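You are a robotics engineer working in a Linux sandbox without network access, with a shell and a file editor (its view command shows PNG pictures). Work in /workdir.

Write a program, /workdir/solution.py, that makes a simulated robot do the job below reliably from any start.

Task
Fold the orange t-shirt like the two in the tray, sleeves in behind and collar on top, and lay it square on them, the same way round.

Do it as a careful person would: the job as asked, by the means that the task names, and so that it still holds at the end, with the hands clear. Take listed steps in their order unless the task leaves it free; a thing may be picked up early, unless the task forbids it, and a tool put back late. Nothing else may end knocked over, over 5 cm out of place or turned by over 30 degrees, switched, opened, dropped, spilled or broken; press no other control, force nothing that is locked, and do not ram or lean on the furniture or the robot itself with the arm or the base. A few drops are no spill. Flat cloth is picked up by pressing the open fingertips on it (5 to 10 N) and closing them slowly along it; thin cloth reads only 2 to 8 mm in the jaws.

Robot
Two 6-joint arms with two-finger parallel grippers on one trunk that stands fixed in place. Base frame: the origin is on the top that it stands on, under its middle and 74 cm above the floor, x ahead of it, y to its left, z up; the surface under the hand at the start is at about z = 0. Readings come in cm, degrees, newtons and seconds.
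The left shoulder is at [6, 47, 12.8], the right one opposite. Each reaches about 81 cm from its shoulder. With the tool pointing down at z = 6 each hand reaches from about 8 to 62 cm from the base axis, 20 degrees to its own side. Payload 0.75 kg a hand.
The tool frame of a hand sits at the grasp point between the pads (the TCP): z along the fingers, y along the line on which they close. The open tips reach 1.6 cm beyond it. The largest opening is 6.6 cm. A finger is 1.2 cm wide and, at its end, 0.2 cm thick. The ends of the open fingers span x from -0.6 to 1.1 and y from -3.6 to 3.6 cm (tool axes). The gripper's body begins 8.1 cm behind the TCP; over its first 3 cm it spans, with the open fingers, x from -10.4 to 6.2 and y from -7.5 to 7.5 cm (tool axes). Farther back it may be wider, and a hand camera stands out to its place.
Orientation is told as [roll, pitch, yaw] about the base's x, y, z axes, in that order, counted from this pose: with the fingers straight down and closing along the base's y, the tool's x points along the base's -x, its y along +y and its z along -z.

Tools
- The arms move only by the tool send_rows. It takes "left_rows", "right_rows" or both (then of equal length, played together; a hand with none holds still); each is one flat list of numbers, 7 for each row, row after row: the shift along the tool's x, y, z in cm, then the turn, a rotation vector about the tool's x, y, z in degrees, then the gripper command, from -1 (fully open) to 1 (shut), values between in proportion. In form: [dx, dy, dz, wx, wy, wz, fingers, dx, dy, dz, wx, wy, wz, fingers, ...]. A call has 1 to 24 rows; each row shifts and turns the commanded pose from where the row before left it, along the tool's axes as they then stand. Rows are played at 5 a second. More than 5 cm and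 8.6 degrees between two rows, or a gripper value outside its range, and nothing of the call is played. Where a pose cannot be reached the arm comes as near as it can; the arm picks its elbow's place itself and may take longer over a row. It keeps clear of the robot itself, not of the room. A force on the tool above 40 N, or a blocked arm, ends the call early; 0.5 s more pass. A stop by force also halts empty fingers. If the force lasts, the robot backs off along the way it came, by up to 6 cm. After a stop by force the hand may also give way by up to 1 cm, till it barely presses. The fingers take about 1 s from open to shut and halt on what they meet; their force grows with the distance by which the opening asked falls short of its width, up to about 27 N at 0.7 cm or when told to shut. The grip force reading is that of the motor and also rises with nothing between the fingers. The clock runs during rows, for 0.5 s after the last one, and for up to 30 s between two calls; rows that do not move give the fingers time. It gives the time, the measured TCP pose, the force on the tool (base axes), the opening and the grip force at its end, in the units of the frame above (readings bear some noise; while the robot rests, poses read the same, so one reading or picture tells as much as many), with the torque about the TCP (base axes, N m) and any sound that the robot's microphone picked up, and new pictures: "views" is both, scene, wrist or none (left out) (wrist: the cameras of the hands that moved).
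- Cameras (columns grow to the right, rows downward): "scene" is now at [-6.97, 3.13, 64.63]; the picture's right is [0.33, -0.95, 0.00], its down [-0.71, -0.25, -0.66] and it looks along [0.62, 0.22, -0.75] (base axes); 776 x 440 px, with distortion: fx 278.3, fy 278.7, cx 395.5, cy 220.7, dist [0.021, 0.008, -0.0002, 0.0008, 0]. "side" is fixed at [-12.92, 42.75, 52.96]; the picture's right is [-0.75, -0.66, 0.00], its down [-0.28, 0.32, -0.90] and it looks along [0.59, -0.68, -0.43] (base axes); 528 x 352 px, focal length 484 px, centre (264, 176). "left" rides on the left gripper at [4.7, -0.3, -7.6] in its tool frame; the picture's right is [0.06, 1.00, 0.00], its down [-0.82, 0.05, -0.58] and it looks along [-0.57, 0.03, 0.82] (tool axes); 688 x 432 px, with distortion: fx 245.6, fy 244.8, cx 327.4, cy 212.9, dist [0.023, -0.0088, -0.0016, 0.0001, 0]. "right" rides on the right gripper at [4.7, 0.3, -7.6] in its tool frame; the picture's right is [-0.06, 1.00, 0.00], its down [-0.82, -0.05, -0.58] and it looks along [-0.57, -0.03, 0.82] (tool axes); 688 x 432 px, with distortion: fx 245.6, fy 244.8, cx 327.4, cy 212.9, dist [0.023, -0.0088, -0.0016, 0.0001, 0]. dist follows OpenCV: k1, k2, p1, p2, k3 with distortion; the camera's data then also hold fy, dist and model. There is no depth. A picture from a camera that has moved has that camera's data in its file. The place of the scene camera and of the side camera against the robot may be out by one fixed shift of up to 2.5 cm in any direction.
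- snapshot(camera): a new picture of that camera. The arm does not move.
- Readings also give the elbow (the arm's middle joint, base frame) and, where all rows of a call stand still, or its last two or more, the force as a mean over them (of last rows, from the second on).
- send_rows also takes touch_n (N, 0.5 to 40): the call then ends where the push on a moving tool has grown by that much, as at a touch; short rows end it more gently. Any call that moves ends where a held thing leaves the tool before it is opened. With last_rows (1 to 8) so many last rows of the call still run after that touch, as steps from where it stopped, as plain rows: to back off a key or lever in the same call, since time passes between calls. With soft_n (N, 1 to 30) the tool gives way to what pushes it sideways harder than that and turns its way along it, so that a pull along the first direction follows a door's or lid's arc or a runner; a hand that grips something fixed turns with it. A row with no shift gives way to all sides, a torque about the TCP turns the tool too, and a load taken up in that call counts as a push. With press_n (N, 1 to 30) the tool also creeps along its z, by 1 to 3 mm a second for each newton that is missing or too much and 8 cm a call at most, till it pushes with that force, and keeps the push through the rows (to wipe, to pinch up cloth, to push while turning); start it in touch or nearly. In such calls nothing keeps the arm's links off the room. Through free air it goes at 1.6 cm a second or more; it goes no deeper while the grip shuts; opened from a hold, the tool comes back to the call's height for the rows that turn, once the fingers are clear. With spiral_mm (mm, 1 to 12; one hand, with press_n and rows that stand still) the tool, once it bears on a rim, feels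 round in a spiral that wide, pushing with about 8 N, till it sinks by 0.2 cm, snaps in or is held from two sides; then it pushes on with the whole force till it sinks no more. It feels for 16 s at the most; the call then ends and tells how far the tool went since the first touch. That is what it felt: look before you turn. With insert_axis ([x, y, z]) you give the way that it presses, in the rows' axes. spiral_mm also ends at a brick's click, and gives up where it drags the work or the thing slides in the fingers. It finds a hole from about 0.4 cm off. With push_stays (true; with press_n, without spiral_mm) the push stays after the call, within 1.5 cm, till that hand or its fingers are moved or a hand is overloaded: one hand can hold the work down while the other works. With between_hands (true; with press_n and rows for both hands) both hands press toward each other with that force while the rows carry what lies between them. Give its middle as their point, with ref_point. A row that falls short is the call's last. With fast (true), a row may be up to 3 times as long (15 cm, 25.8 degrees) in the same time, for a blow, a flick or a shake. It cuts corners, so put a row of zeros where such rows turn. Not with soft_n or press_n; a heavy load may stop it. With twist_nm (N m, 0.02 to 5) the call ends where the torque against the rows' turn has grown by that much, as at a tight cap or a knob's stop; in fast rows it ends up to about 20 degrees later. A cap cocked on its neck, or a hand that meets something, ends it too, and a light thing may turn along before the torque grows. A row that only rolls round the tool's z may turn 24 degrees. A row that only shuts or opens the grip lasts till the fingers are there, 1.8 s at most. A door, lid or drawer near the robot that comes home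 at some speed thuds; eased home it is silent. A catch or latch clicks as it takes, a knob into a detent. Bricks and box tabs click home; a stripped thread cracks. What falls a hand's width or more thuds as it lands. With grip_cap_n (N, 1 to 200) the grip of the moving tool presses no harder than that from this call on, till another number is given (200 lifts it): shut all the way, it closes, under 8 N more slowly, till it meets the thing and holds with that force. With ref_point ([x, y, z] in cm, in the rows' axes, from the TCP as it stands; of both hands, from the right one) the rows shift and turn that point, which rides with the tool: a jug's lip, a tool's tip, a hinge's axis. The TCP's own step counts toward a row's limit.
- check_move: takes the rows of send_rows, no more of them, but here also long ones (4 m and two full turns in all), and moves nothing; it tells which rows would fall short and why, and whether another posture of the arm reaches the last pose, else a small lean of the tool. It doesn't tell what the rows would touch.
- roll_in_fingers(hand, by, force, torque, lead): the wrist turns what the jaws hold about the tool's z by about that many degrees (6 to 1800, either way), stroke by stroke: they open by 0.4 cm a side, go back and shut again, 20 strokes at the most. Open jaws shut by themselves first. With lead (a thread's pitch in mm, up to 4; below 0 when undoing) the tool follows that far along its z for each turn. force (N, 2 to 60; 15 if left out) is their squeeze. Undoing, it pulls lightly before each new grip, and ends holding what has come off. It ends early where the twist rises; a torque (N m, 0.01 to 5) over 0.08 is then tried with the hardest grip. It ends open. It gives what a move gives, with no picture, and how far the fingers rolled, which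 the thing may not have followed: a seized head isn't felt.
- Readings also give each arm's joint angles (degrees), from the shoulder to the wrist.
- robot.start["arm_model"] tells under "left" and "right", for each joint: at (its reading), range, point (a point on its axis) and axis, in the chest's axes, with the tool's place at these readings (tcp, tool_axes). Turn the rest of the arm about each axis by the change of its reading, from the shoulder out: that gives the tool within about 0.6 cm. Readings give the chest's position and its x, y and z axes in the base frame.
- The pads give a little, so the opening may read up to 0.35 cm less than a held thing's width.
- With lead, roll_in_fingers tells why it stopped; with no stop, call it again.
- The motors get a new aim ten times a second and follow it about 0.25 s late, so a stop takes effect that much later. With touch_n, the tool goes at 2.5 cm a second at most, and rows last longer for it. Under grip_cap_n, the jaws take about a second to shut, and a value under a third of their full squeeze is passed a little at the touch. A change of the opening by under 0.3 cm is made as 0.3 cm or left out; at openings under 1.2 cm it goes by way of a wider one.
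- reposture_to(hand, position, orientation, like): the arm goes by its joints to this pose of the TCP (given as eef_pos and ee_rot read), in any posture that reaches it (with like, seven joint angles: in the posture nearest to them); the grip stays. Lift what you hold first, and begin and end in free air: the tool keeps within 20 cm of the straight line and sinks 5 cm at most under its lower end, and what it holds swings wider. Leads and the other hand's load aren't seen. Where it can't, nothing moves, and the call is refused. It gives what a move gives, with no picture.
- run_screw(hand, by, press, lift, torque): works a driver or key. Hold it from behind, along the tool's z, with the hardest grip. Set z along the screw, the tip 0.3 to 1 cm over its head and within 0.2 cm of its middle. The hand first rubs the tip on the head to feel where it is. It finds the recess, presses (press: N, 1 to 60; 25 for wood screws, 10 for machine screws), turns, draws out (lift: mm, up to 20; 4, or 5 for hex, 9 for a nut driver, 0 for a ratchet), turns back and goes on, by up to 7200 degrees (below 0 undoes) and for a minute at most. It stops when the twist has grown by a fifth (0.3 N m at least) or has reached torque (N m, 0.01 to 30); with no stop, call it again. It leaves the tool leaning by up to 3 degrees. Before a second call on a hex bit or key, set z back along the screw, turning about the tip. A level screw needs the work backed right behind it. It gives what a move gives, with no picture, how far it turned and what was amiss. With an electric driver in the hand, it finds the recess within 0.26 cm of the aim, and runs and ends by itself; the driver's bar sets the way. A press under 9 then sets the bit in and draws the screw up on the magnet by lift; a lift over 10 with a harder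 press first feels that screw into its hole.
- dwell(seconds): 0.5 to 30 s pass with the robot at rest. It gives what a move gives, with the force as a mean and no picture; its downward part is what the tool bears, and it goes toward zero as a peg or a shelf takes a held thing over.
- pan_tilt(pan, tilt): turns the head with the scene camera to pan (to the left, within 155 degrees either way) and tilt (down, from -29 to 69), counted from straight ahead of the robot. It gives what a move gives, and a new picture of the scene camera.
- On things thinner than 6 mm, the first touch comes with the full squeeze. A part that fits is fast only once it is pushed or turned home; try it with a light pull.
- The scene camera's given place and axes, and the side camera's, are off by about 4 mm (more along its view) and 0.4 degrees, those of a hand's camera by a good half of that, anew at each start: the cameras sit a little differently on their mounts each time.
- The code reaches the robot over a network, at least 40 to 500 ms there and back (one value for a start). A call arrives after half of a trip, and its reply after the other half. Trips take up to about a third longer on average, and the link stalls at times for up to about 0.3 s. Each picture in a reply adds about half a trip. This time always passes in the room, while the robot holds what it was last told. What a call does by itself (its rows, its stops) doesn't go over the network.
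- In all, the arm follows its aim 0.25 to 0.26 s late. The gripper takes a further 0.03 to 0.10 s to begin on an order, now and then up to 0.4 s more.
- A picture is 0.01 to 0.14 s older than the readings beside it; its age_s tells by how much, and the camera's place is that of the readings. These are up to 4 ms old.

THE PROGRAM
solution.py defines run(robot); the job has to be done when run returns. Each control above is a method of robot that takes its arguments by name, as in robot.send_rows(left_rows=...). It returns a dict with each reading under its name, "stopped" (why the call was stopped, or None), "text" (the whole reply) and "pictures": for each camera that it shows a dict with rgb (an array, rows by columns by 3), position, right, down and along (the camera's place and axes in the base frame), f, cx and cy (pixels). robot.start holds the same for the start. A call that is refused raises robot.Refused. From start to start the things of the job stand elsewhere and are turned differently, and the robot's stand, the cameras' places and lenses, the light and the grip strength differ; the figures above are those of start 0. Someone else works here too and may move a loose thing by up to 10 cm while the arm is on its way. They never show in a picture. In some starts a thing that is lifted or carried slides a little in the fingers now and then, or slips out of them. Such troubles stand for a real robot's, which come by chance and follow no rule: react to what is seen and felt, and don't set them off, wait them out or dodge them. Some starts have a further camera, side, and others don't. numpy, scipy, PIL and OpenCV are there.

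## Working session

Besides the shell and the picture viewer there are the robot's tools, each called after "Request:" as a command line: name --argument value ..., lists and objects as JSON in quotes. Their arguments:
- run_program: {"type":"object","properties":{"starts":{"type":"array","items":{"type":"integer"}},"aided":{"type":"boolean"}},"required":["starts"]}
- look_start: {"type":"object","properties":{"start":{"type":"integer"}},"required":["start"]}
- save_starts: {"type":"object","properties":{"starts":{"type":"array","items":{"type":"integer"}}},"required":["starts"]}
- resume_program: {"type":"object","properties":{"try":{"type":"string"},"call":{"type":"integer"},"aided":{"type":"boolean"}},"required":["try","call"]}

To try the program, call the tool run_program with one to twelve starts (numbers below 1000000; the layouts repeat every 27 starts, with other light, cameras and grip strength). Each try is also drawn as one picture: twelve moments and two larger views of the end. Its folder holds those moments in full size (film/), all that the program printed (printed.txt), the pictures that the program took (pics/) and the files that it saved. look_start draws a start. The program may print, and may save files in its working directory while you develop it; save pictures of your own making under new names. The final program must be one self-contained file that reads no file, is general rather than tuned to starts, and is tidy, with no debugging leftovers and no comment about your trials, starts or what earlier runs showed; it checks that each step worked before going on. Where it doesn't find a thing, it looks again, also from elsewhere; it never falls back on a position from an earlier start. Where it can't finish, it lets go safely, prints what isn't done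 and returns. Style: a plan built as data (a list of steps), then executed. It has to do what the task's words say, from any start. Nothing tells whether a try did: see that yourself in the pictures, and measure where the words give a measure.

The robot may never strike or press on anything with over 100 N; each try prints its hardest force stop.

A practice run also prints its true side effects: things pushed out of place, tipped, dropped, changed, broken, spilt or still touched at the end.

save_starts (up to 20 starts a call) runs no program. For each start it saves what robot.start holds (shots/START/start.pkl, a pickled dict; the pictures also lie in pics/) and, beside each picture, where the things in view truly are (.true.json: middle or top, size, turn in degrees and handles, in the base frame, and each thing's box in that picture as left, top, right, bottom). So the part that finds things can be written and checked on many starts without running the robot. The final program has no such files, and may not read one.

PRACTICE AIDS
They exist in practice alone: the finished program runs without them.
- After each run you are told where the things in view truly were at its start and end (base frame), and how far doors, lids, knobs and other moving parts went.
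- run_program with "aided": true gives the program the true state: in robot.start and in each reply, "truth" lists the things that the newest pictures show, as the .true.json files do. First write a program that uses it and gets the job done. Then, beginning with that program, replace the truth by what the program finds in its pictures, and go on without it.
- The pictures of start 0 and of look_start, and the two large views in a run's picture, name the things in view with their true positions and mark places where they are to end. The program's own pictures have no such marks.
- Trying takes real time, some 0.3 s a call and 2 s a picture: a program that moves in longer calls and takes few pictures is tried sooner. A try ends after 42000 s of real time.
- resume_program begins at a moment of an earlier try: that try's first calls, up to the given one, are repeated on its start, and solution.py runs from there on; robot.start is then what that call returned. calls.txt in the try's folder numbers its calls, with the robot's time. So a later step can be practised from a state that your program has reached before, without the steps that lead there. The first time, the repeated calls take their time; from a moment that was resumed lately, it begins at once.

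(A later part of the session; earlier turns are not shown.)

```bash
cd /workdir && cat src/f_paths.py
```

```text
# ---------------------------------------------------------------- paths of the hands
# Each function gives the keys of one movement, for one frame or for many at once. A pair's frame
# lies between the two hands, and its side is 1 or -1 as the cloth is to lie ahead of them or behind.

HEM_SPAN, SIDE_SPAN = 27.5, 15.0
SIDE_U, SHOULDER_GRIP_V = 9.3, 5.5


def raised(keys, height):
    """These keys so much higher, except for a hand that is parked."""
    keys = keys.copy()
    keys[..., 2] += height * at_work(keys)
    return keys


def outward(hand, points):
    return heading(points - SHOULDERS[hand, :2])


def pair_frame(left, right):
    return np.r_[(left + right) / 2, wrap(heading(left - right) - 90)]


def crosswise(frame, ahead, collar):
    """The frame of a pair of hands that stand along a shirt; collar is 1 with the left hand at that end, else -1."""
    return np.concatenate([at(frame, ahead), wrap(frame[..., 2:3] + 90 * collar)], -1)


def trailing(hand, frame):
    """One hand hangs the shirt up and lays it along the frame's axis."""
    stops = ((at(frame, -22), 53, 45), (at(frame, -24), 46, 35), (at(frame, 23), 1.5, 0))
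    return [alone(hand, key(point, z, outward(hand, point), lean, give=FREE)) for point, z, lean in stops]


def spreading(frame, side, length, span):
    """Both hands hang the shirt up by two corners and draw it out over this length."""
    start = length - np.where(side > 0, 10, 4)
    return [abreast(frame, side * ahead, z, span, 10, side * tilt, give) for ahead, z, tilt, give in
            ((start, 50, 0, LOOSE), (length, 41, 0, LOOSE), (4, 4, 10, STEADY), (0, 1.2, 20, STEADY))]


def halving(frame, side, span):
    """Both hands hang the shirt up by the line of its fold and lay it down, the collar to that side."""
    return [abreast(frame, side * ahead, z, span, 10, side * tilt) for ahead, z, tilt in
            ((24, 26, 0), (22, 21, 0), (0, 1.8, 35))]


def zigzag(frame, side, span, outward_by=0, turn=0):
    """Both hands lay the far side on the pile, turn back over it and end with the held side tucked under.

    The far side can be laid farther outward, and turned about the middle of its fold.
    """
    keys = []
    for ahead, z, tilt, share in ((-6.5, 32, 0, 1), (11.1, 17, 0, 0.8), (2.2, 9.5, 18, 0.35), (-6.5, 2.5, 35, 0)):
        fold = np.concatenate([at(frame, side * (PILE_WIDTH / 2 + share * outward_by)), frame[..., 2:] + share * turn], -1)
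        keys.append(abreast(fold, side * (ahead - PILE_WIDTH / 2), PILE_TOP + z, span, 22, side * tilt, CLOSE))
    return keys


def patting(frame, ahead):
    """Both hands press one side of the folded shirt down and rise again."""
    return [abreast(frame, ahead, PILE_TOP + z, 17, 22, 0, CLOSE) for z in (8, 0.9, 0.8, 8)]


def tray_route(start, goal, delay):
    """Frames of the tray on its way; with a delay above 1 it turns late, below 1 early."""
    turn = wrap(goal[..., 2:3] - start[2])
    return [np.concatenate([start[:2] + share * (goal[..., :2] - start[:2]),
                            start[2] + turn * share ** np.asarray(delay)[..., None]], -1)
            for share in np.linspace(0, 1, 6)]


def hauling(hand, route, rim, flip):
    """One hand leads the tray by the middle of the rim that faces this way."""
    reach, yaw = np.where(rim % 180 == 0, 14.85, 11.6), route[0][..., 2] + rim + 90 * flip
    yaw = wrap(yaw, outward(hand, route[0][..., :2])) - route[0][..., 2]
    return [alone(hand, key(frame[..., :2] + reach[..., None] * way(frame[..., 2] + rim), 0.3,
                            frame[..., 2] + yaw, 0, 10 * flip, (2, 8, 5))) for frame in route]


# ---------------------------------------------------------------- choosing places

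FLAT_SPOTS = covering([(-2, -15), (22, -15), (30, -22), (40, -14), (40, 14), (30, 22), (22, 15), (-2, 15)], 6)
HALVED_SPOTS = covering([(-2, -15), (11, -23), (22, -14), (22, 14), (11, 23), (-2, 15)], 5)
TRAILED_SPOTS = covering(box(-26, 26, 9), 6)
TRAY_RIM = border(TRAY_OUTLINE, 4)[0]
WORK_SPOT = np.array([30.0, 0.0])


def crowding(room, frames, spots, mirror=(1, 1), margin=2.0):
    """A penalty for each frame in which these spots come too near the edge of the free room."""
    points = spots * np.stack(np.broadcast_arrays(*mirror), -1)[..., None, :]
    free = sample(room, at(frames[..., None, :3], points[..., 0], points[..., 1]))
    return (np.maximum(margin - free, 0) ** 2).sum(-1)


def best_of(candidates, what):
    """The cheapest of several (cost, choice) pairs."""
    cost, choice = min(candidates, key=lambda candidate: candidate[0])
    if not np.isfinite(cost):
        raise Setback(f"the arms have no way to {what}")
    return choice


def reach_pair(points):
    """The frame in which the two hands best reach these two points on the table."""
    frames = np.array([pair_frame(*points), pair_frame(*points[::-1])])
    span = norm(points[0] - points[1])
    return cheapest(frames, (frames[:, 2] / 45) ** 2, lambda some: effort(abreast(some, 0, 0, span, 10, 0, LEVEL)))


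def place_trail(room, hand):
    options = grid(range(14, 48, 4), range(-28, 29, 4), range(-180, 180, 15))
    bias = (crowding(room, options, TRAILED_SPOTS) + (norm(options[:, :2] - WORK_SPOT) / 8) ** 2
            + 8 * way(options[:, 2])[:, 0] ** 2)
    return cheapest(options, bias, lambda some: effort(*trailing(hand, some)))


def place_spread(room, sides, span):
    options = grid(range(6, 60, 2), range(-28, 29, 4), range(-75, 76, 15), sides, (42, 46, 50))
    options = options[norm(at(options, 20 * options[:, 3]) - WORK_SPOT) < 22]
    side, length = options[:, 3:].T
    swept = grid((0.6, 0.8, 1), range(-15, 16, 5))
    hanging = at(options[:, None], (side * length)[:, None] * swept[:, 0], swept[:, 1])
    bias = (crowding(room, options, FLAT_SPOTS, (side, max(span / 34, 1)), 1.0) + 2.5 * (50 - length)
            + 2 * crowding(room, options, grid([0], (-span / 2, span / 2)), margin=4.5)
            + 2 * (np.maximum(3 - off_robot(hanging), 0) ** 2).sum(-1)
            + (at(options, 20 * side)[:, 1] / 7) ** 2 + (options[:, 2] / 35) ** 2 + 60 * (side < 0))

    def cost(some):
        regrip = effort(abreast(some, -some[:, 3], 0, span, 10, 0, LEVEL))
        retreat = abreast(some, -3 * some[:, 3], 3, span, 10, 20 * some[:, 3])
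        return effort(*spreading(some, some[:, 3], some[:, 4], span), retreat) + regrip.clip(0, 40)

    return cheapest(options, bias, cost)


def place_halved(room, side, collar, span):
    options = grid(range(10, 50, 3), range(-32, 33, 3), range(-90, 91, 15))
    shirts = np.c_[at(options, side * FOLD_V), options[:, 2] + 90 + 90 * side]
    options = np.c_[options, crosswise(shirts, SHOULDER_GRIP_V + SIDE_SPAN / 2, collar)]
    options = options[np.abs(options[:, 5]) < 70]
    bias = (crowding(room, options, HALVED_SPOTS, (side, 1), 3.0) + (norm(options[:, 3:5] - WORK_SPOT) / 8) ** 2
            + (options[:, 2] / 60) ** 2 + (options[:, 5] / 40) ** 2)

    def cost(some):
        later = [effort(abreast(some[:, 3:], ahead, 0, SIDE_SPAN, 22, 0, LEVEL)) for ahead in (SIDE_U, -SIDE_U)]
        path = halving(some, side, span) + [abreast(some, -3 * side, 8, span, 10, 35 * side)]
        return effort(*path) + np.minimum(*later) + np.maximum(*later).clip(0, 30) / 3

    return cheapest(options, bias, cost)


def laying_effort(piles, collar):
    """How awkward it is to lay the shirt on piles that lie like these, from the better side and the worse."""
    efforts = [effort(*zigzag(crosswise(piles, 2.4, collar), side, SIDE_SPAN)) for side in (1, -1)]
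    return np.minimum(*efforts) + np.maximum(*efforts).clip(0, 30) / 3


def place_tray(room, tray, collar):
    options = grid(range(22, 40, 3), range(-26, 27, 4), np.arange(-60, 61, 10) - 90 * collar)
    bias = (5 * crowding(room, options, TRAY_RIM) + (norm(options[:, :2] - tray[:2]) / 5) ** 2
            + (wrap(options[:, 2] - tray[2]) / 22) ** 2 + np.maximum(20 - np.abs(options[:, 1]), 0))
    return cheapest(options, bias, lambda some: laying_effort(some, collar), batch=40)


def choose_haul(room, hand, tray, pile, goal):
    def route(some):
        return tray_route(tray, np.tile(goal, (len(some), 1)), some[:, 2])

    options = grid((0, 90, 180, 270), (1, -1), (0.4, 1, 2.5))
    pushed = np.maximum(-way(tray[2] + options[:, 0]) @ (goal - tray)[:2], 0)
    bias = sum(5 * crowding(room, frames, TRAY_RIM, margin=1.0) for frames in route(options)[1:-1])
    gap = off_box(pile, placed(tray, way(options[:, 0]) * (15, 11.75)), PILE_LENGTH / 2, PILE_WIDTH / 2)
    bias += np.abs(np.log(options[:, 2])) + pushed / 10 + 6 * (options[:, 0] == 180) + 12 * (3.5 - gap).clip(0, 2) ** 2
    cost, option = cheapest(options, bias, lambda some: effort(*hauling(hand, route(some), *some.T[:2]), between=0))
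    return cost, hauling(hand, tray_route(tray, goal, option[2]), *option[:2])
```

```bash
cd /workdir && cat src/g_job.py; cat dev/x33.py; cat dev/trace.py; cat dev/build.sh
```

```text
# ---------------------------------------------------------------- the job

VIEWS = ((0, 60), (25, 52), (-25, 52), (0, 69))
BOTH = np.array([True, True])


class Job:
    """What is known of the scene, and what the robot can do in it."""

    def __init__(self, robot):
        self.robot, self.arms = robot, Arms(robot)
        self.view = self.picture = self.error = self.palette = self.table = self.clear = None
        self.home = self.tray = self.pile_in_tray = self.cloth = None
        self.tray_taken = False
        self.held = []
        self.openings = self.spreads = self.all_spreads = 0
        self.alarmed = self.approved = False
        self.chance = np.random.default_rng(0)

    # ------------------------------------------------ looking

    def look(self):
        """Parks the arms and finds everything anew, turning the head while something is missing."""
        self.arms.move(PARKED, view=self.view == VIEWS[0])
        reply = self.arms.reading
        for view in VIEWS:
            if view != self.view:
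                reply, self.view = self.robot.pan_tilt(pan=view[0], tilt=view[1]), view
            self.picture = reply["pictures"]["scene"]
            if self.locate():
                return
        self.cloth = None

    def locate(self):
        if self.error is None:
            self.error = find_camera_error(self.picture)
        if self.error is None or not self.locate_tray():
            return False
        if self.table is None:
            self.palette = Palette(from_above(self.picture, self.error, 0))
            self.table = find_table(self.picture, self.error, self.tray)
            self.clear = np.minimum(depth_in(self.table), off_robot(MAP))
        self.cloth = find_cloth(self.picture, self.error, self.palette, self.table)
        if self.on_pile():
            self.cloth = find_packet(self.picture, self.error, self.palette, self.tray)
        return self.cloth is not None

    def locate_tray(self):
        pile = find_pile(self.picture, self.error, self.tray)
        guess, slack = (self.tray, 10.4) if pile is None else (pile, 3.2)
        tray = None if guess is None else find_tray(self.picture, self.error, guess, slack)
        if tray is None:
            return False
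        self.tray = tray
        if pile is not None:
            self.pile_in_tray = np.r_[local(tray, pile[:2]), pile[2] - tray[2]]
        if not self.tray_taken:
            self.home = tray
        return True

    def pile(self):
        return np.r_[at(self.tray, *self.pile_in_tray[:2]), self.tray[2] + self.pile_in_tray[2]]

    def room(self, *trays):
        """How far each cell is from the table's edge, the robot and the tray, also in these other places."""
        return np.minimum.reduce([self.clear] + [off_box(tray, MAP, 15, 11.75) for tray in (self.tray, *trays)])

    def tray_room(self):
        return self.clear if self.cloth is None or self.on_pile() else np.minimum(self.clear, -depth_in(self.cloth.mask))

    def check_unmoved(self):
        """Compares the newest picture with the one that the movement was planned on."""
        before, now = (from_above(p, self.error, 2) for p in (self.picture, self.arms.reading["pictures"]["scene"]))
        alarmed, self.alarmed = self.alarmed, False
        for what, find, region in (("shirt", self.palette.orange_mask, depth_in(self.cloth.mask) > -6),
                                   ("tray", green_mask, off_box(self.tray, MAP, 15, 11.75) < 4)):
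            beyond = -depth_in(hull(find(before) & region))
            fresh = find(now) & self.table & (beyond > 1) & (beyond < 11)
            if area(morph(fresh, cv2.MORPH_OPEN, 0.5)) > 20 and not alarmed:
                self.alarmed = True
                raise Setback(f"the {what} seems to have been moved")

    # ------------------------------------------------ what holds

    def found(self):
        return self.cloth is not None

    def on_pile(self):
        return self.found() and norm(self.cloth.middle - self.tray[:2]) < 9

    def has_room(self):
        return self.found() and off_box(self.tray, WORK_SPOT, 15, 11.75) > 11

    def grips_near(self, corners):
        """Where to pinch the cloth near these corners, clear of the tray, the robot and the table's edge."""
        cells = self.cloth.cells
        penalty = 10 * np.maximum(2.5 - sample(self.room(), cells), 0)
        return np.array([cells[(norm(cells - self.cloth.inside(corner)) + penalty).argmin()] for corner in corners])

    def hem(self):
        """Where to pinch the ends of the hem, unless they are out of reach or have been tried in vain."""
        ends = self.cloth.hem(self.held)
        if ends is None or self.spreads >= 2:
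            return None
        points = self.grips_near(ends)
        return points if norm(points - ends).max() < 5 and np.isfinite(reach_pair(points)[0]) else None

    def hem_shows(self):
        return self.has_room() and self.hem() is not None

    def flat_frame(self):
        return self.cloth.flat(np.clip(0.25 * self.all_spreads + 0.7, 1, 3))

    def lies_flat(self):
        return self.has_room() and self.flat_frame() is not None

    def lies_halved(self):
        return self.found() and self.cloth.halved() is not None

    def collar_hand(self):
        return 1 if wrap(self.cloth.frame[2]) < 0 else -1

    def tray_in_reach(self):
        return self.lies_halved() and laying_effort(self.pile(), self.collar_hand()) < 22

    def lies_on_pile(self):
        return self.on_pile() and self.cloth.covers(self.pile(), 3.5 if self.approved else 2.1)

    def tray_at_home(self):
        return self.tray is None or (norm((self.tray - self.home)[:2]) < 2 and abs(wrap((self.tray - self.home)[2])) < 9)

    def finished(self):
        return self.lies_on_pile() and self.tray_at_home()

    # ------------------------------------------------ gripping

    def pinch(self, keys, opening, force):
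        """Presses the open fingertips on the cloth at these keys with this force, and shuts them."""
        hands = at_work(keys)
        stiffness = 800 / norm(keys[:, :2] - SHOULDERS[:, :2])
        self.arms.move(raised(keys, 13), raised(keys, 3), opening=opening, view=True)
        self.check_unmoved()
        trim = self.arms.lag().clip(-1.2, 1.2)
        trim[:, 2] += 0.25 - (force - 2) / stiffness
        for _ in range(6):
            self.arms.move(keys, trim=trim * hands[:, None])
            missing = (force - self.arms.read("wrist_force")[:, 2]) * hands
            if missing.max() <= 0:
                break
            trim[:, 2] -= (missing + 3).clip(0, 12) / stiffness * (missing > 0)
        self.shut(hands, "shirt")

    def shut(self, hands, what):
        self.arms.move(opening=np.where(hands, 0, self.arms.opening), trim=self.arms.trim)
        self.check_holding(hands, what)

    def check_holding(self, hands=BOTH, what="shirt"):
        if not self.arms.holding()[hands].all():
            raise Setback(f"a hand has no hold on the {what}")

    def release(self, opening, away):
        """Opens the jaws and draws the fingers out of the cloth, this way and then up."""
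        self.arms.move(opening=opening, trim=self.arms.trim)
        keys = self.arms.keys.copy()
        keys[at_work(keys), :3] += np.r_[away, 1.0]
        self.arms.move(keys, raised(keys, 8), trim=self.arms.trim)

    def let_go(self):
        """Frees both hands; a shirt that hangs from them is first laid on the table by one."""
        aloft = self.arms.holding() & (self.arms.tips()[:, 2] > 10)
        if aloft.any():
            hand = int(aloft[1])
            self.arms.move(opening=np.where(np.arange(2) == hand, 0, 4))
            self.arms.move(alone(hand, self.arms.keys[hand]))
            self.trail(hand)
        elif self.arms.tips()[:, 2].min() < 15:
            self.release(np.maximum(self.arms.opening, 2.6), (0, 0))

    def hang_by_one(self, point, z):
        """Hangs the shirt from one point, so that a corner falls lowest, and lays it out at length."""
        choices = []
        for hand in (0, 1):
            grip = alone(hand, key(point, z, outward(hand, point), give=(60, 20, 3)))
            choices.append((effort(raised(grip, 12), grip) + place_trail(self.room(), hand)[0], (hand, grip)))
        hand, grip = best_of(choices, "pick the shirt up")
        self.pinch(grip, 4, 9)
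        self.trail(hand)

    def trail(self, hand):
        place = best_of([place_trail(self.room(), hand)], "lay the shirt down")
        hang, *lay = trailing(hand, place)
        self.arms.move(raised(self.arms.keys, max(32 - self.arms.keys[hand, 2], 0)), hang, pause=1)
        self.check_holding(hand)
        self.arms.move(*lay)
        self.release(4, 2 * way(place[2]))
        self.held, self.spreads = [], 0

    def hang_by_two(self, points, span, turn_over):
        """Hangs the shirt from two points and draws it flat, turned over or not, or (None) as is easiest."""
        pair, apart = best_of([reach_pair(points)], "reach both corners"), norm(points[0] - points[1])
        side = np.sign(local(pair, self.cloth.middle)[0])
        sides = {None: [1, -1], False: [side], True: [-side]}[turn_over]
        place = best_of([place_spread(self.room(), sides, span)], "spread the shirt")
        hang, *draw = spreading(place, *place[3:], span)
        self.pinch(abreast(pair, 0, 0, apart, 10, 0, LEVEL), 4, 9)
        self.arms.move(abreast(pair, 5 * side * (turn_over is not None), 15, apart), hang, pause=1)
        self.check_holding()
        self.arms.move(*draw, pace=3.7)
        self.release(3, -3 * place[3] * way(place[2]))
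        self.held = draw[-1][:, :2]

    # ------------------------------------------------ the steps

    def search(self):
        self.error = self.table = None

    def make_room(self):
        places = np.r_[0, 0, self.home[2]] + grid(range(6, 46, 3), range(-44, 45, 3), range(-45, 46, 15))
        penalty = (5 * crowding(self.tray_room(), places, TRAY_RIM) + norm(places - self.home) / 10
                   + np.maximum(17 - off_box(places, WORK_SPOT, 15, 11.75), 0) ** 2)
        self.slide_tray(places[penalty.argmin()])

    def open_out(self):
        """Hangs the shirt by two of its corners, now and then by one, so that others fall free."""
        self.openings, self.spreads, self.approved = self.openings + 1, 0, False
        if self.on_pile():
            self.hang_by_one(at(self.pile(), *self.chance.uniform((-8, -5), (-5, 5))), PILE_TOP + 1)
            return
        choices = []
        for penalty, corners in sorted(self.cloth.corner_pairs(self.held), key=lambda pair: pair[0])[:6]:
            points = self.grips_near(corners)
            whim = self.chance.uniform(0, min(self.openings - 1, 5))
            choices.append((penalty + norm(points - corners).sum() + reach_pair(points)[0] / 3 + whim, points))
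        cost, points = min(choices, key=lambda choice: choice[0], default=(np.inf, None))
        if not np.isfinite(cost):
            self.hang_by_one(self.grips_near([self.cloth.cells[norm(self.cloth.cells - WORK_SPOT).argmin()]])[0], 0)
        elif self.openings % 4 == 0 and self.cloth.area < 1100:
            self.hang_by_one(points[near(points, self.held).argmin()], 0)
        else:
            apart = norm(points[0] - points[1])
            self.hang_by_two(points, np.clip(HEM_SPAN, apart, apart + 9), None)

    def spread(self):
        """Draws the shirt flat by its hem, and turns it over if its print doesn't show."""
        points = self.hem()
        self.spreads, self.all_spreads = self.spreads + 1, self.all_spreads + 1
        self.hang_by_two(points, HEM_SPAN, self.cloth.frame is None)

    def fold_half(self):
        shirt = self.flat_frame()
        widths = [min(self.cloth.extent(shirt, [(FOLD_V, 0)], side)[0], 16.2) - 2.5 for side in (90, -90)]
        pair = best_of([reach_pair(at(shirt, FOLD_V, widths * np.array([1, -1])))], "reach both sides")
        span = sum(widths)
        side = np.sign(local(pair, shirt[:2])[0])
        choices = []
        for collar in (1, -1):
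            tray_cost, berth = place_tray(self.clear, self.tray, collar)
            cost, place = place_halved(self.room(berth), side, collar, span)
            choices.append((tray_cost + cost, place))
        place = best_of(choices, "fold the shirt in half")
        hang, *lay = halving(place, side, span + 0.4)
        self.pinch(abreast(pair, 0, 0, span, 5, 0, LEVEL), 4, 9)
        self.held = lay[-1][:, :2]
        self.openings = self.spreads = self.all_spreads = 0
        self.arms.move(abreast(pair, 0, 22, span + 0.4), raised(hang, 5), hang)
        self.check_holding()
        self.arms.move(*lay, pace=3)
        self.release(2.2, -3 * side * way(place[2]))

    def draw_tray(self):
        self.slide_tray(best_of([place_tray(self.tray_room(), self.tray, self.collar_hand())], "lay the shirt on the pile"))

    def fold_sides(self):
        (shirt, length), collar = self.cloth.halved(), self.collar_hand()
        span = length - 2.4 - SHOULDER_GRIP_V
        pair = crosswise(shirt, SHOULDER_GRIP_V + span / 2, collar)
        over_pile = crosswise(self.pile(), SHOULDER_GRIP_V + (span - length) / 2 + 0.8, collar)
        choices = []
        for side in (1, -1):
            grips = abreast(pair, -side * SIDE_U, 0, span, 22, 0, LEVEL)
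            sleeve = self.cloth.extent(pair, [(0, 0)], 90 + 90 * side)[0]
            cost = effort(grips) + effort(*zigzag(over_pile, side, span)) + np.clip(22 - sleeve, 0, 6)
            choices.append((cost, (side, grips)))
        side, grips = best_of(choices, "fold the sides in")
        self.pinch(grips, (6.4, 4.5)[::collar], 16)
        self.arms.move(abreast(pair, -side * 3, 10, span, 22, 0, CLOSE), abreast(pair, 0, 33, span, 22, 0, CLOSE))
        self.lay_square(over_pile, side, span + 1.0, collar)
        self.release(2.4, -4 * side * way(over_pile[2]))
        for ahead in (-6 * side, 6 * side):
            self.arms.move(*patting(crosswise(self.pile(), 0.3, collar), ahead), opening=3.5, pace=3)

    def lay_square(self, frame, side, span, collar):
        """Lays the hanging shirt on the pile, and lifts it and lays it anew while its edges miss the pile's."""
        far = int(side != collar)
        aim = np.zeros(3)
        for tolerance in (0.7, 0.8, 1.0, 1.3, np.inf):
            aimed = np.r_[at(frame, 0, -collar * aim[2]), frame[2]]
            touch, turn, middle, end = zigzag(aimed, side, span, aim[0], aim[1] * side * collar)
            self.arms.move(raised(touch, 2), pause=3)
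            self.check_holding()
            self.arms.move(touch, turn, trim=self.arms.lag(), pace=2.5)
            self.arms.move(middle, end, trim=self.arms.lag() * (0, 0, 1), pace=2.5)
            self.arms.move(trim=self.arms.lag(), view=True)
            packet = find_packet(self.arms.reading["pictures"]["scene"], self.error, self.palette, self.tray)
            if packet is None:
                raise Setback("the shirt doesn't show on the pile")
            over = packet.overhang(self.pile())
            misses = np.array([over[far].sum(), over[far, 1] - over[far, 0], over[2, far] - over[3, far]]) / 2
            log("LAY", side, collar, aim, over, misses, packet.frame is not None)
            if np.abs(misses).max() < tolerance:
                return
            aim = np.clip(aim - misses * (1.5, 7.5, 0.8), (-5, -18, -3), (5, 18, 3))
            self.arms.move(*(abreast(aimed, 2 * side, PILE_TOP + z, span, 22, 0, CLOSE) for z in (14, 26)))

    def return_tray(self):
        self.approved = True
        self.slide_tray(self.home)

    def slide_tray(self, goal):
        hauls = [choose_haul(self.tray_room(), hand, self.tray, self.pile(), goal) for hand in (0, 1)]
        grip, *haul = best_of(hauls, "move the tray")
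        hands = at_work(grip)
        self.arms.move(raised(grip, 12), raised(grip, 3), opening=2.6, view=True)
        self.check_unmoved()
        self.arms.move(grip, trim=np.c_[self.arms.lag()[:, :2], [-0.4, -0.4]] * hands[:, None])
        self.shut(hands, "tray")
        self.tray_taken = True
        self.arms.move(*haul, pace=2.5)
        self.tray = np.array(goal)
        self.release(2.4, (0, 0))


# ---------------------------------------------------------------- the plan

Step = namedtuple("Step", "name act holds tries")

PLAN = [
    Step("find the shirt and the tray", Job.search, Job.found, 2),
    Step("have the middle of the table free", Job.make_room, Job.has_room, 6),
    Step("open the shirt out until its hem shows", Job.open_out, Job.hem_shows, 16),
    Step("spread the shirt, front up", Job.spread, Job.lies_flat, 16),
    Step("fold its lower half behind", Job.fold_half, Job.lies_halved, 6),
    Step("draw the tray within reach of both hands", Job.draw_tray, Job.tray_in_reach, 10),
    Step("fold the sleeves in behind and lay the shirt on the pile", Job.fold_sides, Job.lies_on_pile, 5),
    Step("put the tray back", Job.return_tray, Job.finished, 6),
]


def attempt(job, act, name):
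    """Does one thing, frees the hands if it goes wrong, and looks at the result."""
    for action in (act, Job.let_go, Job.let_go):
        try:
            action(job)
            job.look()
            return
        except (Setback, job.robot.Refused) as trouble:
            print(f"Setback while trying to {name}: {trouble}")


def run(robot):
    job = Job(robot)
    tries_left = [step.tries for step in PLAN]
    attempt(job, Job.search, "look at the table")
    while True:
        due = next((index + 1 for index in reversed(range(len(PLAN))) if PLAN[index].holds(job)), 0)
        if due == len(PLAN):
            print("The shirt lies folded on the pile, and the tray is in its place.")
            return
        if not all(tries_left[due:]):
            break
        tries_left[due] -= 1
        attempt(job, PLAN[due].act, PLAN[due].name)
    for _ in range(tries_left[-1]):
        if not job.tray_at_home():
            attempt(job, Job.return_tray, PLAN[-1].name)
    undone = PLAN[due:-1] if job.tray_at_home() else PLAN[due:]
    print("Not done: " + "; ".join(step.name for step in undone))
NORETURN=True; LIMIT=190
# (collar hand ahead, z), (fold hand ahead, z), tilt
PATHS=dict(
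 A=[(-6.5,31,-7.5,32,0),(11.1,17,10.1,18,0),(2.2,9.5,1.2,10.3,18),(-6.5,3,-7.8,3,35)],
 B=[(-4.8,31,-5.8,32,0),(12.2,14,11.2,15,0),(3,8,2,8.8,18),(-6.5,3,-7.8,3,35)],
 C=[(-4.8,31,-5.8,32,0),(11.2,15,10.2,16,0),(7,6,6.5,6.5,18),(-6.5,3,-7.8,3,35)],
 D=[(-6.5,31,-6.5,32,0),(0,22,0,23,0),(14,15.5,13,16.5,0),(5,7,4,7.5,18),(-6.5,3,-7.8,3,35)])
def zz(frame,side,collar,span,P):
    out=[]
    for a,z,fa,fz,t in P:
        k=abreast(frame,side*a,PILE_TOP+z,span,22,side*t,CLOSE); k[(collar+1)//2,:3]+=np.r_[side*(fa-a)*way(frame[2]),fz-z]; out.append(k)
    return out
def measure(job,tag,side,collar):
    t=job.robot.truth; o,g=t['orange t-shirt'],t['folded green t-shirt']; P=np.r_[g['centre'][:2],g['yaw']-90]; s=-side*collar
    if 'corners' not in o: log('M',tag,'no corners'); return
    c=np.c_[local(P,np.array(o['corners'])[:,:2])*(1,s),np.array(o['corners'])[:,2]]; q=np.array([c[(c[:,:2]@d).argmax()] for d in ((-1,-1),(1,-1),(-1,1),(1,1))])
    log('M',tag,collar,side,np.r_[q[:,1],q[[0,2,1,3],0],local(P,o['neck'][:2])*(1,s),o['top_z']])
def fold_sides(self):
    (shirt, length), collar = self.cloth.halved(), self.collar_hand()
    span = length - 2.4 - SHOULDER_GRIP_V
    pair = crosswise(shirt, SHOULDER_GRIP_V + span / 2, collar)
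    frame = crosswise(self.pile(), SHOULDER_GRIP_V + (span - length) / 2 + 0.5, collar)
    choices = []
    for side in (1, -1):
        grips = abreast(pair, -side * SIDE_U, 0, span, 22, 0, LEVEL)
        sleeve = self.cloth.extent(pair, [(0, 0)], 90 + 90 * side)[0]
        cost = effort(grips) + effort(*zigzag(frame, side, span)) + np.clip(22 - sleeve, 0, 6)
        choices.append((cost, (side, grips)))
    side, grips = best_of(choices, "fold the sides in")
    self.pinch(grips, (6.4, 4.5)[::collar], 16)
    a=self.arms
    a.move(abreast(pair, -side * 3, 10, span, 22, 0, CLOSE), abreast(pair, 0, 33, span, 22, 0, CLOSE))
    order=('ABCD'*2)[START%4:][:4]
    for n in order:
        touch,*mid,back,end=zz(frame,side,collar,span+0.3,PATHS[n])
        a.move(raised(touch,5),raised(touch,1),pause=3); self.check_holding()
        a.move(touch,*mid,trim=a.lag()*(0.5,0.5,1),pace=2.5)
        log('   miss at turn',(a.tips()-a.keys[:,:3]))
        a.move(back,end,trim=a.lag()*(0,0,1),pace=2.5)
        a.move(trim=a.lag(),view=True); measure(self,n,side,collar)
        if n!=order[-1]: a.move(*(abreast(frame, 2 * side, PILE_TOP + z, span-1, 22, 0, CLOSE) for z in (14, 26)))
    self.release(2.4, -4 * side * way(frame[2])); measure(self,'rel',side,collar)
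    F=crosswise(self.pile(), 0.3, collar)
    for ahead,sp,z in ((-6.5,17,0),(6.5,17,0),(7,8,0),(7,19,-0.5)):
        k=abreast(F,side*ahead,PILE_TOP+z,sp,22 if sp>12 else 32,0,CLOSE)
        a.move(raised(k,8),k,opening=3.5,pace=3); a.move(raised(k,8)); measure(self,f'pat{ahead}_{sp}',side,collar)
    a.move(raised(k,18)); inspect_packet(self); a.move(raised(a.keys,12))
Job.fold_sides=fold_sides
PLAN[6]=PLAN[6]._replace(act=fold_sides)
# ---- development only: logs what the job believes after each attempt
_attempt,_run=attempt,run
LIMIT=250; NOREDO=True; NORETURN=False
class TimeUp(Exception): pass
def attempt(job,act,name):
    r=job.robot
    if job.arms.reading['time_s']-r.start['time_s']>LIMIT: raise TimeUp
    if NOREDO and job.on_pile() and (NORETURN or act is not Job.return_tray): raise TimeUp
    log('>>>',act.__name__); k0=r.k
    _attempt(job,act,name)
    c=job.cloth
    st=dict(k0=k0,k=r.k,act=act.__name__,t=job.arms.reading['time_s'],truth=dict(r.truth),**{k:getattr(job,k,None) for k in ('error','tray','home','pile_in_tray','held','spreads','openings','tray_taken')})
    if job.table is not None and not os.path.exists('env.pkl') and INRUN: pickle.dump(dict(table=job.table,palette=vars(job.palette)),open('env.pkl','wb'))
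    if c is not None:
        st.update(edge=c.edge,frame=c.frame,hem=job.hem(),flat=job.flat_frame(),halved=c.halved(),on_pile=job.on_pile(),area=c.area,laid=job.lies_on_pile())
        log('   area',round(c.area),'frame',c.frame,'hem',st['hem'],'flat',st['flat'],'halved',st['halved'] and round(st['halved'][1],1),'tray',job.tray,'laid',st['laid'],'flaws',np.array(DEBUG,float) if c.frame is not None else '')
    STATES.append(st)
    if INRUN: pickle.dump(STATES,open('states.pkl','wb'))
STATES=[]
def run(robot):
    try: _run(Spy(robot))
    except TimeUp: log('TIME UP')
    except Exception:
        import traceback; log(traceback.format_exc())
#!/bin/bash
cd /workdir; cat src/[a-y]_*.py dev/spy.py dev/trace.py "$@" > solution.py; python3 -m py_compile solution.py
```

```bash
cd /workdir && cat dev/ms.py && python3 dev/ms.py 033 | tail -90; cat dev/spy.py; cat dev/res.py
```

```text
import sys,glob,re,numpy as np,collections
np.set_printoptions(precision=1,suppress=True,sign=' ',floatmode='fixed',linewidth=200)
G=collections.defaultdict(list)
f=lambda row:' | '.join(' '.join(f'{v:5.1f}' for v in row[a:b]) for a,b in((0,2),(2,4),(4,6),(6,8),(8,10),(10,99)))
print('id  tag      col sd |  far u(c,f) | held u(c,f) | vtop(far,h) | vfold(far,h)| neck v,u | top')
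for run in sys.argv[1:]:
  for d in sorted(glob.glob(f'/workdir/runs/{run}_start*')):
    for l in open(d+'/log.txt'):
        m=re.match(r'M (\S+) (-?\d) (-?\d) (\[.*\])',l)
        if m: v=eval(m[4]); G[m[1]].append(v); print(f"{d.split('start')[1]:3s} {m[1]:10s} {m[2]:>2s} {m[3]:>2s} |",f(v))
for k,v in sorted(G.items()): print(f'{k:14s} mean  |',f(np.mean(v,0))); print(f'{len(v):14d} sd    |',f(np.std(v,0)))
58  C          -1 -1 |  -8.7  -4.3 |   7.6   8.1 |  -8.0 -10.5 |  10.6  11.4 |  -8.2  -0.2 |  10.2
58  D          -1 -1 |  -8.6  -4.5 |   7.7   7.9 |  -9.4 -10.3 |  10.3  11.4 |  -8.9   0.5 |   9.4
58  A          -1 -1 |  -8.2  -5.4 |   7.9   7.8 | -10.0 -10.5 |  10.0  11.5 |  -8.9   0.7 |   9.0
58  B          -1 -1 |  -9.7  -4.3 |   7.6   7.8 |  -9.2 -10.5 |  10.0  11.6 |  -8.8   0.7 |   9.3
58  rel        -1 -1 |  -9.8  -4.4 |   8.4   8.0 |  -9.3 -10.1 |  10.0  11.3 |  -8.9   0.9 |   8.8
58  pat-6.5_17 -1 -1 |  -9.9  -4.5 |   8.4   8.0 |  -9.3 -10.5 |  10.0  11.3 |  -9.2   0.8 |   8.7
58  pat6.5_17  -1 -1 | -10.3  -4.9 |   8.3   8.0 |  -9.2 -10.5 |   9.9  11.3 |  -9.2   0.7 |   8.4
58  pat7_8     -1 -1 | -10.3  -5.1 |   8.2   7.9 |  -9.1 -10.6 |  10.0  11.2 |  -9.3   0.6 |   8.0
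58  pat7_19    -1 -1 | -10.3  -5.4 |   8.2   7.6 |  -9.3 -10.5 |   9.8  11.2 |  -9.5   0.6 |   8.0
62  C          -1 -1 |  -9.2  -8.1 |   5.0   7.4 |  -7.7 -10.1 |  11.9  10.9 |  -8.3  -1.8 |   9.3
62  D          -1 -1 |  -8.4  -7.2 |   5.3   7.3 | -10.5 -10.3 |  11.2  10.9 |  -9.2  -1.2 |   9.1
62  A          -1 -1 |  -8.3  -8.5 |   6.1   7.1 |  -9.8  -9.8 |  10.6  10.8 |  -9.2  -1.1 |   9.1
62  B          -1 -1 |  -8.2  -9.5 |   5.8   7.3 | -10.9 -10.1 |  10.1  11.0 |  -9.2  -1.0 |   9.1
62  rel        -1 -1 |  -8.3  -9.6 |   7.0   7.5 | -11.0 -10.0 |  10.1  10.8 |  -9.4  -1.1 |   8.1
62  pat-6.5_17 -1 -1 |  -8.3  -9.6 |   7.1   7.5 | -11.0 -10.0 |  10.1  10.9 |  -9.5  -0.9 |   8.1
62  pat6.5_17  -1 -1 |  -9.6  -9.9 |   7.0   7.5 |  -9.9 -10.1 |  10.0  10.8 |  -9.6  -0.9 |   7.9
62  pat7_8     -1 -1 |  -8.6 -10.0 |   7.0   7.4 | -11.0 -10.1 |   9.8  10.8 |  -9.7  -1.0 |   7.8
62  pat7_19    -1 -1 |  -8.5 -10.1 |   7.0   7.3 | -11.0 -10.1 |   9.8  10.8 |  -9.8  -1.0 |   7.7
68  A          -1 -1 |  -7.6  -7.0 |   7.7   8.3 |  -9.5  -9.1 |  11.0  11.0 |  -8.9  -0.4 |   9.4
68  B          -1 -1 |  -7.2  -7.6 |   7.2   8.4 | -10.6  -9.1 |   8.3  11.0 |  -9.4  -0.4 |   8.9
68  C          -1 -1 |  -8.0  -7.4 |   7.4   8.1 | -11.0  -8.9 |   9.3  10.9 |  -9.6  -0.1 |   8.8
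68  D          -1 -1 |  -7.3  -6.0 |   7.2   8.2 | -10.4  -9.1 |  10.7  11.0 |  -9.6  -0.4 |   8.9
68  rel        -1 -1 |  -7.3  -6.1 |   8.1   8.9 | -10.3  -9.3 |  10.6  10.5 |  -9.5  -0.4 |   8.7
68  pat-6.5_17 -1 -1 |  -7.4  -6.1 |   8.1   9.0 | -10.4  -9.3 |  10.7  10.8 |  -9.5  -0.2 |   8.5
68  pat6.5_17  -1 -1 |  -7.4  -6.8 |   8.0   9.1 | -10.5  -9.5 |  10.7  10.7 |  -9.6  -0.3 |   7.6
68  pat7_8     -1 -1 |  -7.4  -6.8 |   8.0   9.0 | -10.6  -9.5 |  10.6  10.6 |  -9.6  -0.3 |   7.5
68  pat7_19    -1 -1 |  -7.7  -7.0 |   8.0   9.0 | -10.3  -9.4 |  10.8  10.7 |  -9.6  -0.4 |   7.6
70  C           1  1 |  -6.7  -7.8 |   6.1   7.9 |  -9.9  -9.9 |   8.1  12.4 |  -8.6   1.1 |  10.5
70  D           1  1 |  -7.3  -7.1 |   6.2   7.8 |  -9.5  -9.8 |   9.1  12.5 |  -8.7   1.1 |  10.6
70  A           1  1 |  -6.6  -7.9 |   7.7   7.5 |  -9.3  -8.6 |   9.9  12.5 |  -8.7   1.1 |  10.2
70  B           1  1 |  -7.0  -6.1 |   7.4   7.6 |  -8.9  -8.8 |  11.1  12.4 |  -8.5   0.9 |  10.4
70  rel         1  1 |  -6.9  -6.3 |   9.2   7.9 |  -8.9  -7.4 |  11.1  12.1 |  -8.2   1.2 |   9.4
70  pat-6.5_17  1  1 |  -6.7  -6.2 |   9.4   7.7 |  -8.8  -7.3 |  11.1  12.8 |  -8.1   1.6 |   9.3
70  pat6.5_17   1  1 |  -6.8  -6.8 |   9.3   7.5 |  -8.8  -7.2 |  11.0  13.0 |  -8.0   1.4 |   9.2
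70  pat7_8      1  1 |  -7.2  -7.0 |   7.8   7.4 |  -8.7  -8.4 |  11.4  13.0 |  -8.0   1.0 |   8.4
70  pat7_19     1  1 |  -7.3  -6.8 |   7.7   7.3 |  -8.7  -8.5 |  10.9  13.0 |  -8.0   0.9 |   9.6
73  B           1  1 |  -7.5  -7.3 |   7.8   8.3 |  -8.6  -8.5 |  12.5  13.0 |  -9.0  -0.4 |   9.8
73  C           1  1 |  -8.1  -7.7 |   7.5   8.6 |  -7.3  -8.4 |  13.0  12.7 |  -8.6  -0.2 |   9.8
73  D           1  1 |  -7.3  -7.2 |   7.5   8.5 |  -7.6  -8.4 |  13.8  12.6 |  -8.4  -0.4 |   9.9
73  A           1  1 |  -8.4  -8.8 |   7.5   8.3 |  -7.3  -8.5 |  13.8  12.6 |  -8.7  -0.5 |   9.8
73  rel         1  1 |  -8.8  -9.0 |   8.9   8.7 |  -7.2  -8.3 |  13.8  12.3 |  -8.5  -0.8 |   8.0
73  pat-6.5_17  1  1 |  -8.8  -8.9 |   9.0   8.9 |  -7.2  -8.3 |  13.8  12.5 |  -8.5  -0.8 |   7.6
73  pat6.5_17   1  1 |  -8.7  -8.8 |   8.9   8.9 |  -7.3  -8.3 |  13.9  12.4 |  -8.5  -0.9 |   7.5
73  pat7_8      1  1 |  -8.7  -8.9 |   8.7   8.8 |  -7.2  -8.3 |  13.9  12.4 |  -8.4  -1.0 |   7.4
73  pat7_19     1  1 |  -8.8  -8.9 |   8.7   8.8 |  -7.2  -8.3 |  13.8  12.4 |  -8.4  -1.0 |   7.4
78  C          -1 -1 |  -8.3  -5.9 |   7.8   7.7 |  -9.6  -9.4 |  10.8  11.7 |  -8.5  -0.3 |  10.0
78  D          -1 -1 |  -6.9  -7.7 |   7.8   7.2 | -10.0  -9.4 |  11.9  11.7 |  -8.8  -0.2 |   9.4
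78  A          -1 -1 |  -7.2  -7.6 |   7.9   8.0 |  -8.9  -9.2 |  11.0  11.2 |  -8.9   0.1 |   9.4
78  B          -1 -1 |  -7.4  -7.7 |   7.8   7.7 |  -9.2  -9.3 |  10.6  11.2 |  -9.0  -0.1 |   9.3
78  rel        -1 -1 |  -7.9  -7.9 |   8.2   7.7 |  -9.4  -8.9 |  10.6  11.2 |  -9.1  -0.1 |   8.3
78  pat-6.5_17 -1 -1 |  -7.9  -7.7 |   9.3   8.1 |  -9.4  -8.1 |  10.7  11.4 |  -9.1  -0.1 |   8.2
78  pat6.5_17  -1 -1 |  -8.3  -7.8 |   9.3   8.1 |  -9.1  -8.1 |  10.8  11.4 |  -9.2  -0.2 |   7.9
78  pat7_8     -1 -1 |  -9.0  -7.9 |   9.3   7.9 |  -9.0  -8.1 |  10.6  11.3 |  -9.4  -0.1 |   7.8
78  pat7_19    -1 -1 |  -8.8  -8.0 |   9.3   7.9 |  -9.1  -8.1 |  10.8  11.3 |  -9.3  -0.2 |   7.7
79  D           1  1 |  -7.8  -7.1 |  10.8   8.2 | -10.3  -8.9 |   9.4  12.0 | -10.3   3.1 |   9.1
79  A           1  1 |  -8.3  -7.0 |  10.8   8.1 |  -9.5  -8.9 |   9.8  12.1 | -10.1   2.9 |   9.6
79  B           1  1 |  -8.2  -7.3 |  10.8   8.0 |  -9.4  -8.9 |  10.6  12.1 | -10.1   2.8 |   8.9
79  C           1  1 |  -8.3  -7.4 |  10.9   8.0 |  -9.2  -8.9 |  10.0  12.2 | -10.2   2.8 |   9.7
79  rel         1  1 |  -8.4  -7.4 |  11.4   9.5 |  -9.2  -8.8 |  10.0  11.2 |  -9.8   2.7 |   9.7
79  pat-6.5_17  1  1 |  -8.4  -7.5 |  11.4   9.8 |  -9.2  -8.9 |  10.0  11.4 | -10.1   2.6 |   9.6
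79  pat6.5_17   1  1 |  -8.3  -7.9 |  11.5   9.7 |  -9.2  -8.7 |  10.1  11.6 | -10.0   2.7 |   8.2
79  pat7_8      1  1 |  -8.4  -7.8 |  11.4   9.7 |  -9.2  -8.7 |  10.0  11.6 |  -9.9   2.6 |   8.4
79  pat7_19     1  1 |  -8.3  -8.0 |  11.4   9.6 |  -9.2  -8.7 |  10.1  11.6 |  -9.9   2.6 |   8.0
80  A          -1 -1 |  -6.8  -6.5 |   8.3   6.8 | -11.0  -9.3 |   9.9  12.1 | -10.6  -1.3 |  10.0
80  B          -1 -1 |  -6.2  -7.6 |   8.3   6.8 | -11.2  -9.4 |   9.3  12.1 | -10.8  -1.1 |  10.1
80  C          -1 -1 |  -6.3  -7.7 |   8.2   6.9 | -10.6  -9.3 |  10.0  12.0 | -10.5  -1.3 |   9.9
80  D          -1 -1 |  -8.7  -7.4 |   8.2   6.8 |  -9.5  -9.4 |  10.3  11.9 | -10.8  -1.2 |  10.0
80  rel        -1 -1 |  -8.6  -7.6 |  10.3   8.3 |  -9.4  -8.6 |  10.3  10.9 | -10.6  -1.3 |   9.0
80  pat-6.5_17 -1 -1 |  -8.6  -7.6 |  10.4   7.7 |  -9.4  -8.6 |  10.3  11.6 | -10.6  -1.3 |   9.0
80  pat6.5_17  -1 -1 |  -8.8  -7.9 |  10.4   7.7 |  -9.5  -8.7 |  10.4  11.6 | -10.7  -1.3 |   8.2
80  pat7_8     -1 -1 |  -8.8  -7.6 |  10.3   7.6 |  -9.5  -8.6 |  10.9  11.6 | -10.6  -1.5 |   8.2
80  pat7_19    -1 -1 |  -8.3  -7.7 |  10.2   7.6 | -10.0  -8.6 |  10.9  11.6 | -10.6  -1.5 |   8.2
A              mean  |  -7.7  -7.3 |   8.0   7.7 |  -9.4  -9.2 |  10.8  11.7 |  -9.2   0.2 |   9.6
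             8 sd    |   0.7   1.0 |   1.2   0.5 |   1.0   0.6 |   1.2   0.6 |   0.7   1.3 |   0.4
B              mean  |  -7.7  -7.2 |   7.8   7.7 |  -9.8  -9.3 |  10.3  11.8 |  -9.3   0.2 |   9.5
             8 sd    |   1.0   1.4 |   1.3   0.5 |   0.9   0.6 |   1.2   0.7 |   0.7   1.2 |   0.5
C              mean  |  -7.9  -7.0 |   7.6   7.8 |  -9.2  -9.4 |  10.5  11.8 |  -9.1  -0.0 |   9.8
             8 sd    |   0.9   1.2 |   1.6   0.5 |   1.3   0.7 |   1.4   0.6 |   0.8   1.3 |   0.5
D              mean  |  -7.8  -6.8 |   7.6   7.7 |  -9.7  -9.5 |  10.8  11.8 |  -9.3   0.2 |   9.5
             8 sd    |   0.6   1.0 |   1.5   0.5 |   0.9   0.6 |   1.4   0.6 |   0.8   1.3 |   0.5
pat-6.5_17     mean  |  -8.2  -7.3 |   9.1   8.3 |  -9.3  -8.9 |  10.8  11.6 |  -9.3   0.2 |   8.6
             8 sd    |   0.9   1.5 |   1.3   0.8 |   1.0   1.0 |   1.2   0.7 |   0.8   1.3 |   0.6
pat6.5_17      mean  |  -8.5  -7.6 |   9.1   8.3 |  -9.2  -8.9 |  10.8  11.6 |  -9.3   0.1 |   8.1
             8 sd    |   1.0   1.4 |   1.3   0.8 |   0.9   1.0 |   1.2   0.7 |   0.8   1.3 |   0.5
pat7_19        mean  |  -8.5  -7.7 |   8.8   8.1 |  -9.3  -9.0 |  10.9  11.6 |  -9.4   0.0 |   8.0
             8 sd    |   0.8   1.3 |   1.3   0.8 |   1.1   0.8 |   1.2   0.7 |   0.8   1.2 |   0.6
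pat7_8         mean  |  -8.6  -7.6 |   8.8   8.2 |  -9.3  -9.0 |  10.9  11.6 |  -9.4   0.0 |   7.9
             8 sd    |   0.9   1.4 |   1.3   0.8 |   1.1   0.9 |   1.2   0.7 |   0.8   1.2 |   0.4
rel            mean  |  -8.2  -7.3 |   8.9   8.3 |  -9.3  -8.9 |  10.8  11.3 |  -9.2   0.1 |   8.8
             8 sd    |   0.8   1.6 |   1.3   0.6 |   1.0   0.8 |   1.2   0.6 |   0.7   1.3 |   0.6
# ---- development only: records every call
import os, time, pickle, json
INRUN=os.path.basename(os.path.dirname(os.getcwd()))=='runs'
START=int(os.getcwd().split('start')[-1]) if INRUN else 0
_LOG=open('log.txt','w') if INRUN else None
_print=print
def log(*a): _print(*[np.round(x,1).tolist() if isinstance(x,(np.ndarray,np.floating)) else x for x in a],file=_LOG,flush=True)
print=log
class Spy:
    def __init__(s,r): s.r=r; s.start=r.start; s.Refused=r.Refused; s.k=0; s.rec=[]; s.truth={}; s.cpu=time.process_time(); s.see(r.start)
    def see(s,r):
        for t in r.get('truth') or []: s.truth[t['name']]=t
    def __getattr__(s,n):
        def call(**k):
            import inspect
            tag='.'.join([f.function for f in inspect.stack(0)[1:5] if f.function not in('move','run','<lambda>','execute','_run','<module>','_run_code','_run_module_code')][:2][::-1])
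            cpu=time.process_time()-s.cpu
            r=getattr(s.r,n)(**k); s.k+=1; s.see(r)
            line=f"{s.k} {tag} t={r.get('time_s')}"+(f" cpu={cpu:.1f}" if cpu>0.5 else '')
            for h in HANDS:
                if h+'_eef_pos' in r and n=='send_rows':
                    R=Rotation.from_euler('xyz',r[h+'_ee_rot'],degrees=True).as_matrix(); t=np.array(r[h+'_eef_pos'])-1.6*R[:,2]
                    if norm(t-PARKED[HANDS.index(h),:3])>3: line+=f" |{h[0]} {t[0]:.1f},{t[1]:.1f},{t[2]:.1f} F{r[h+'_wrist_force'][2]:.0f} w{r[h+'_gripper_width']}"
            if r.get('stopped') or 'short by' in r['text']: line+=' !! '+str(r.get('stopped'))+' '+' '.join(l for l in r['text'].split('\n') if 'short by' in l)
            log(line)
            for c,p in (r.get('pictures') or {}).items():
                f=f"v{s.k:03d}_{tag}_{c}"; cv2.imwrite(f+'.png',p['rgb'][:,:,::-1]); json.dump({k:(v.tolist() if hasattr(v,'tolist') else v) for k,v in p.items() if k!='rgb'},open(f+'.json','w'))
            s.rec.append((s.k,tag,{k:v for k,v in r.items() if k!='pictures'}))
            if INRUN and r.get('pictures'): pickle.dump(s.rec,open('rec.pkl','wb'))
            s.cpu=time.process_time()
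            return r
        return call
# ---- development only: carries on from a saved state
def restored(robot,src,k):
    r=Spy(robot); job=Job(r); d=f'/workdir/runs/{src}'
    st=[s for s in pickle.load(open(d+'/states.pkl','rb')) if s['k']==k][0]; env=pickle.load(open(d+'/env.pkl','rb'))
    for n in ('error','tray','home','pile_in_tray','tray_taken'): setattr(job,n,st[n])
    job.table=env['table']; job.clear=np.minimum(depth_in(job.table),off_robot(MAP)); job.palette=Palette.__new__(Palette); vars(job.palette).update(env['palette'])
    job.view=VIEWS[0]; job.arms.keys=PARKED.copy(); job.arms.angles=postures(PARKED)[0]; attempt(job,lambda j:None,'look'); return job
def report(job):
    t=job.robot.truth; o,g=t['orange t-shirt'],t['folded green t-shirt']; P=np.r_[g['centre'][:2],g['yaw']-90]; e=local(P,job.cloth.edge)
    _print('centre',local(P,o['centre'][:2]).round(1),'neck',local(P,o['neck'][:2]).round(1),'z',o['centre'][2],'top',o['top_z'],'edge',e.min(0).round(1),e.max(0).round(1),'corners',local(P,np.array(o.get('corners',[[0,0,0]]))[:,:2]).round(1).tolist())
def inspect_packet(job):
    P=job.pile(); a=job.arms
    ks=[]
    for h,ang in ((0,heading(SHOULDERS[0,:2]-P[:2])-35),(1,heading(SHOULDERS[1,:2]-P[:2]))):
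        ks.append(key(P[:2]+17*way(ang),11,wrap(ang+180),65 if h else 40,0,FREE))
    ks=np.array(ks); a.move(raised(ks,12),ks,opening=6.6); job.robot.snapshot(camera='left'); job.robot.snapshot(camera='right')
```

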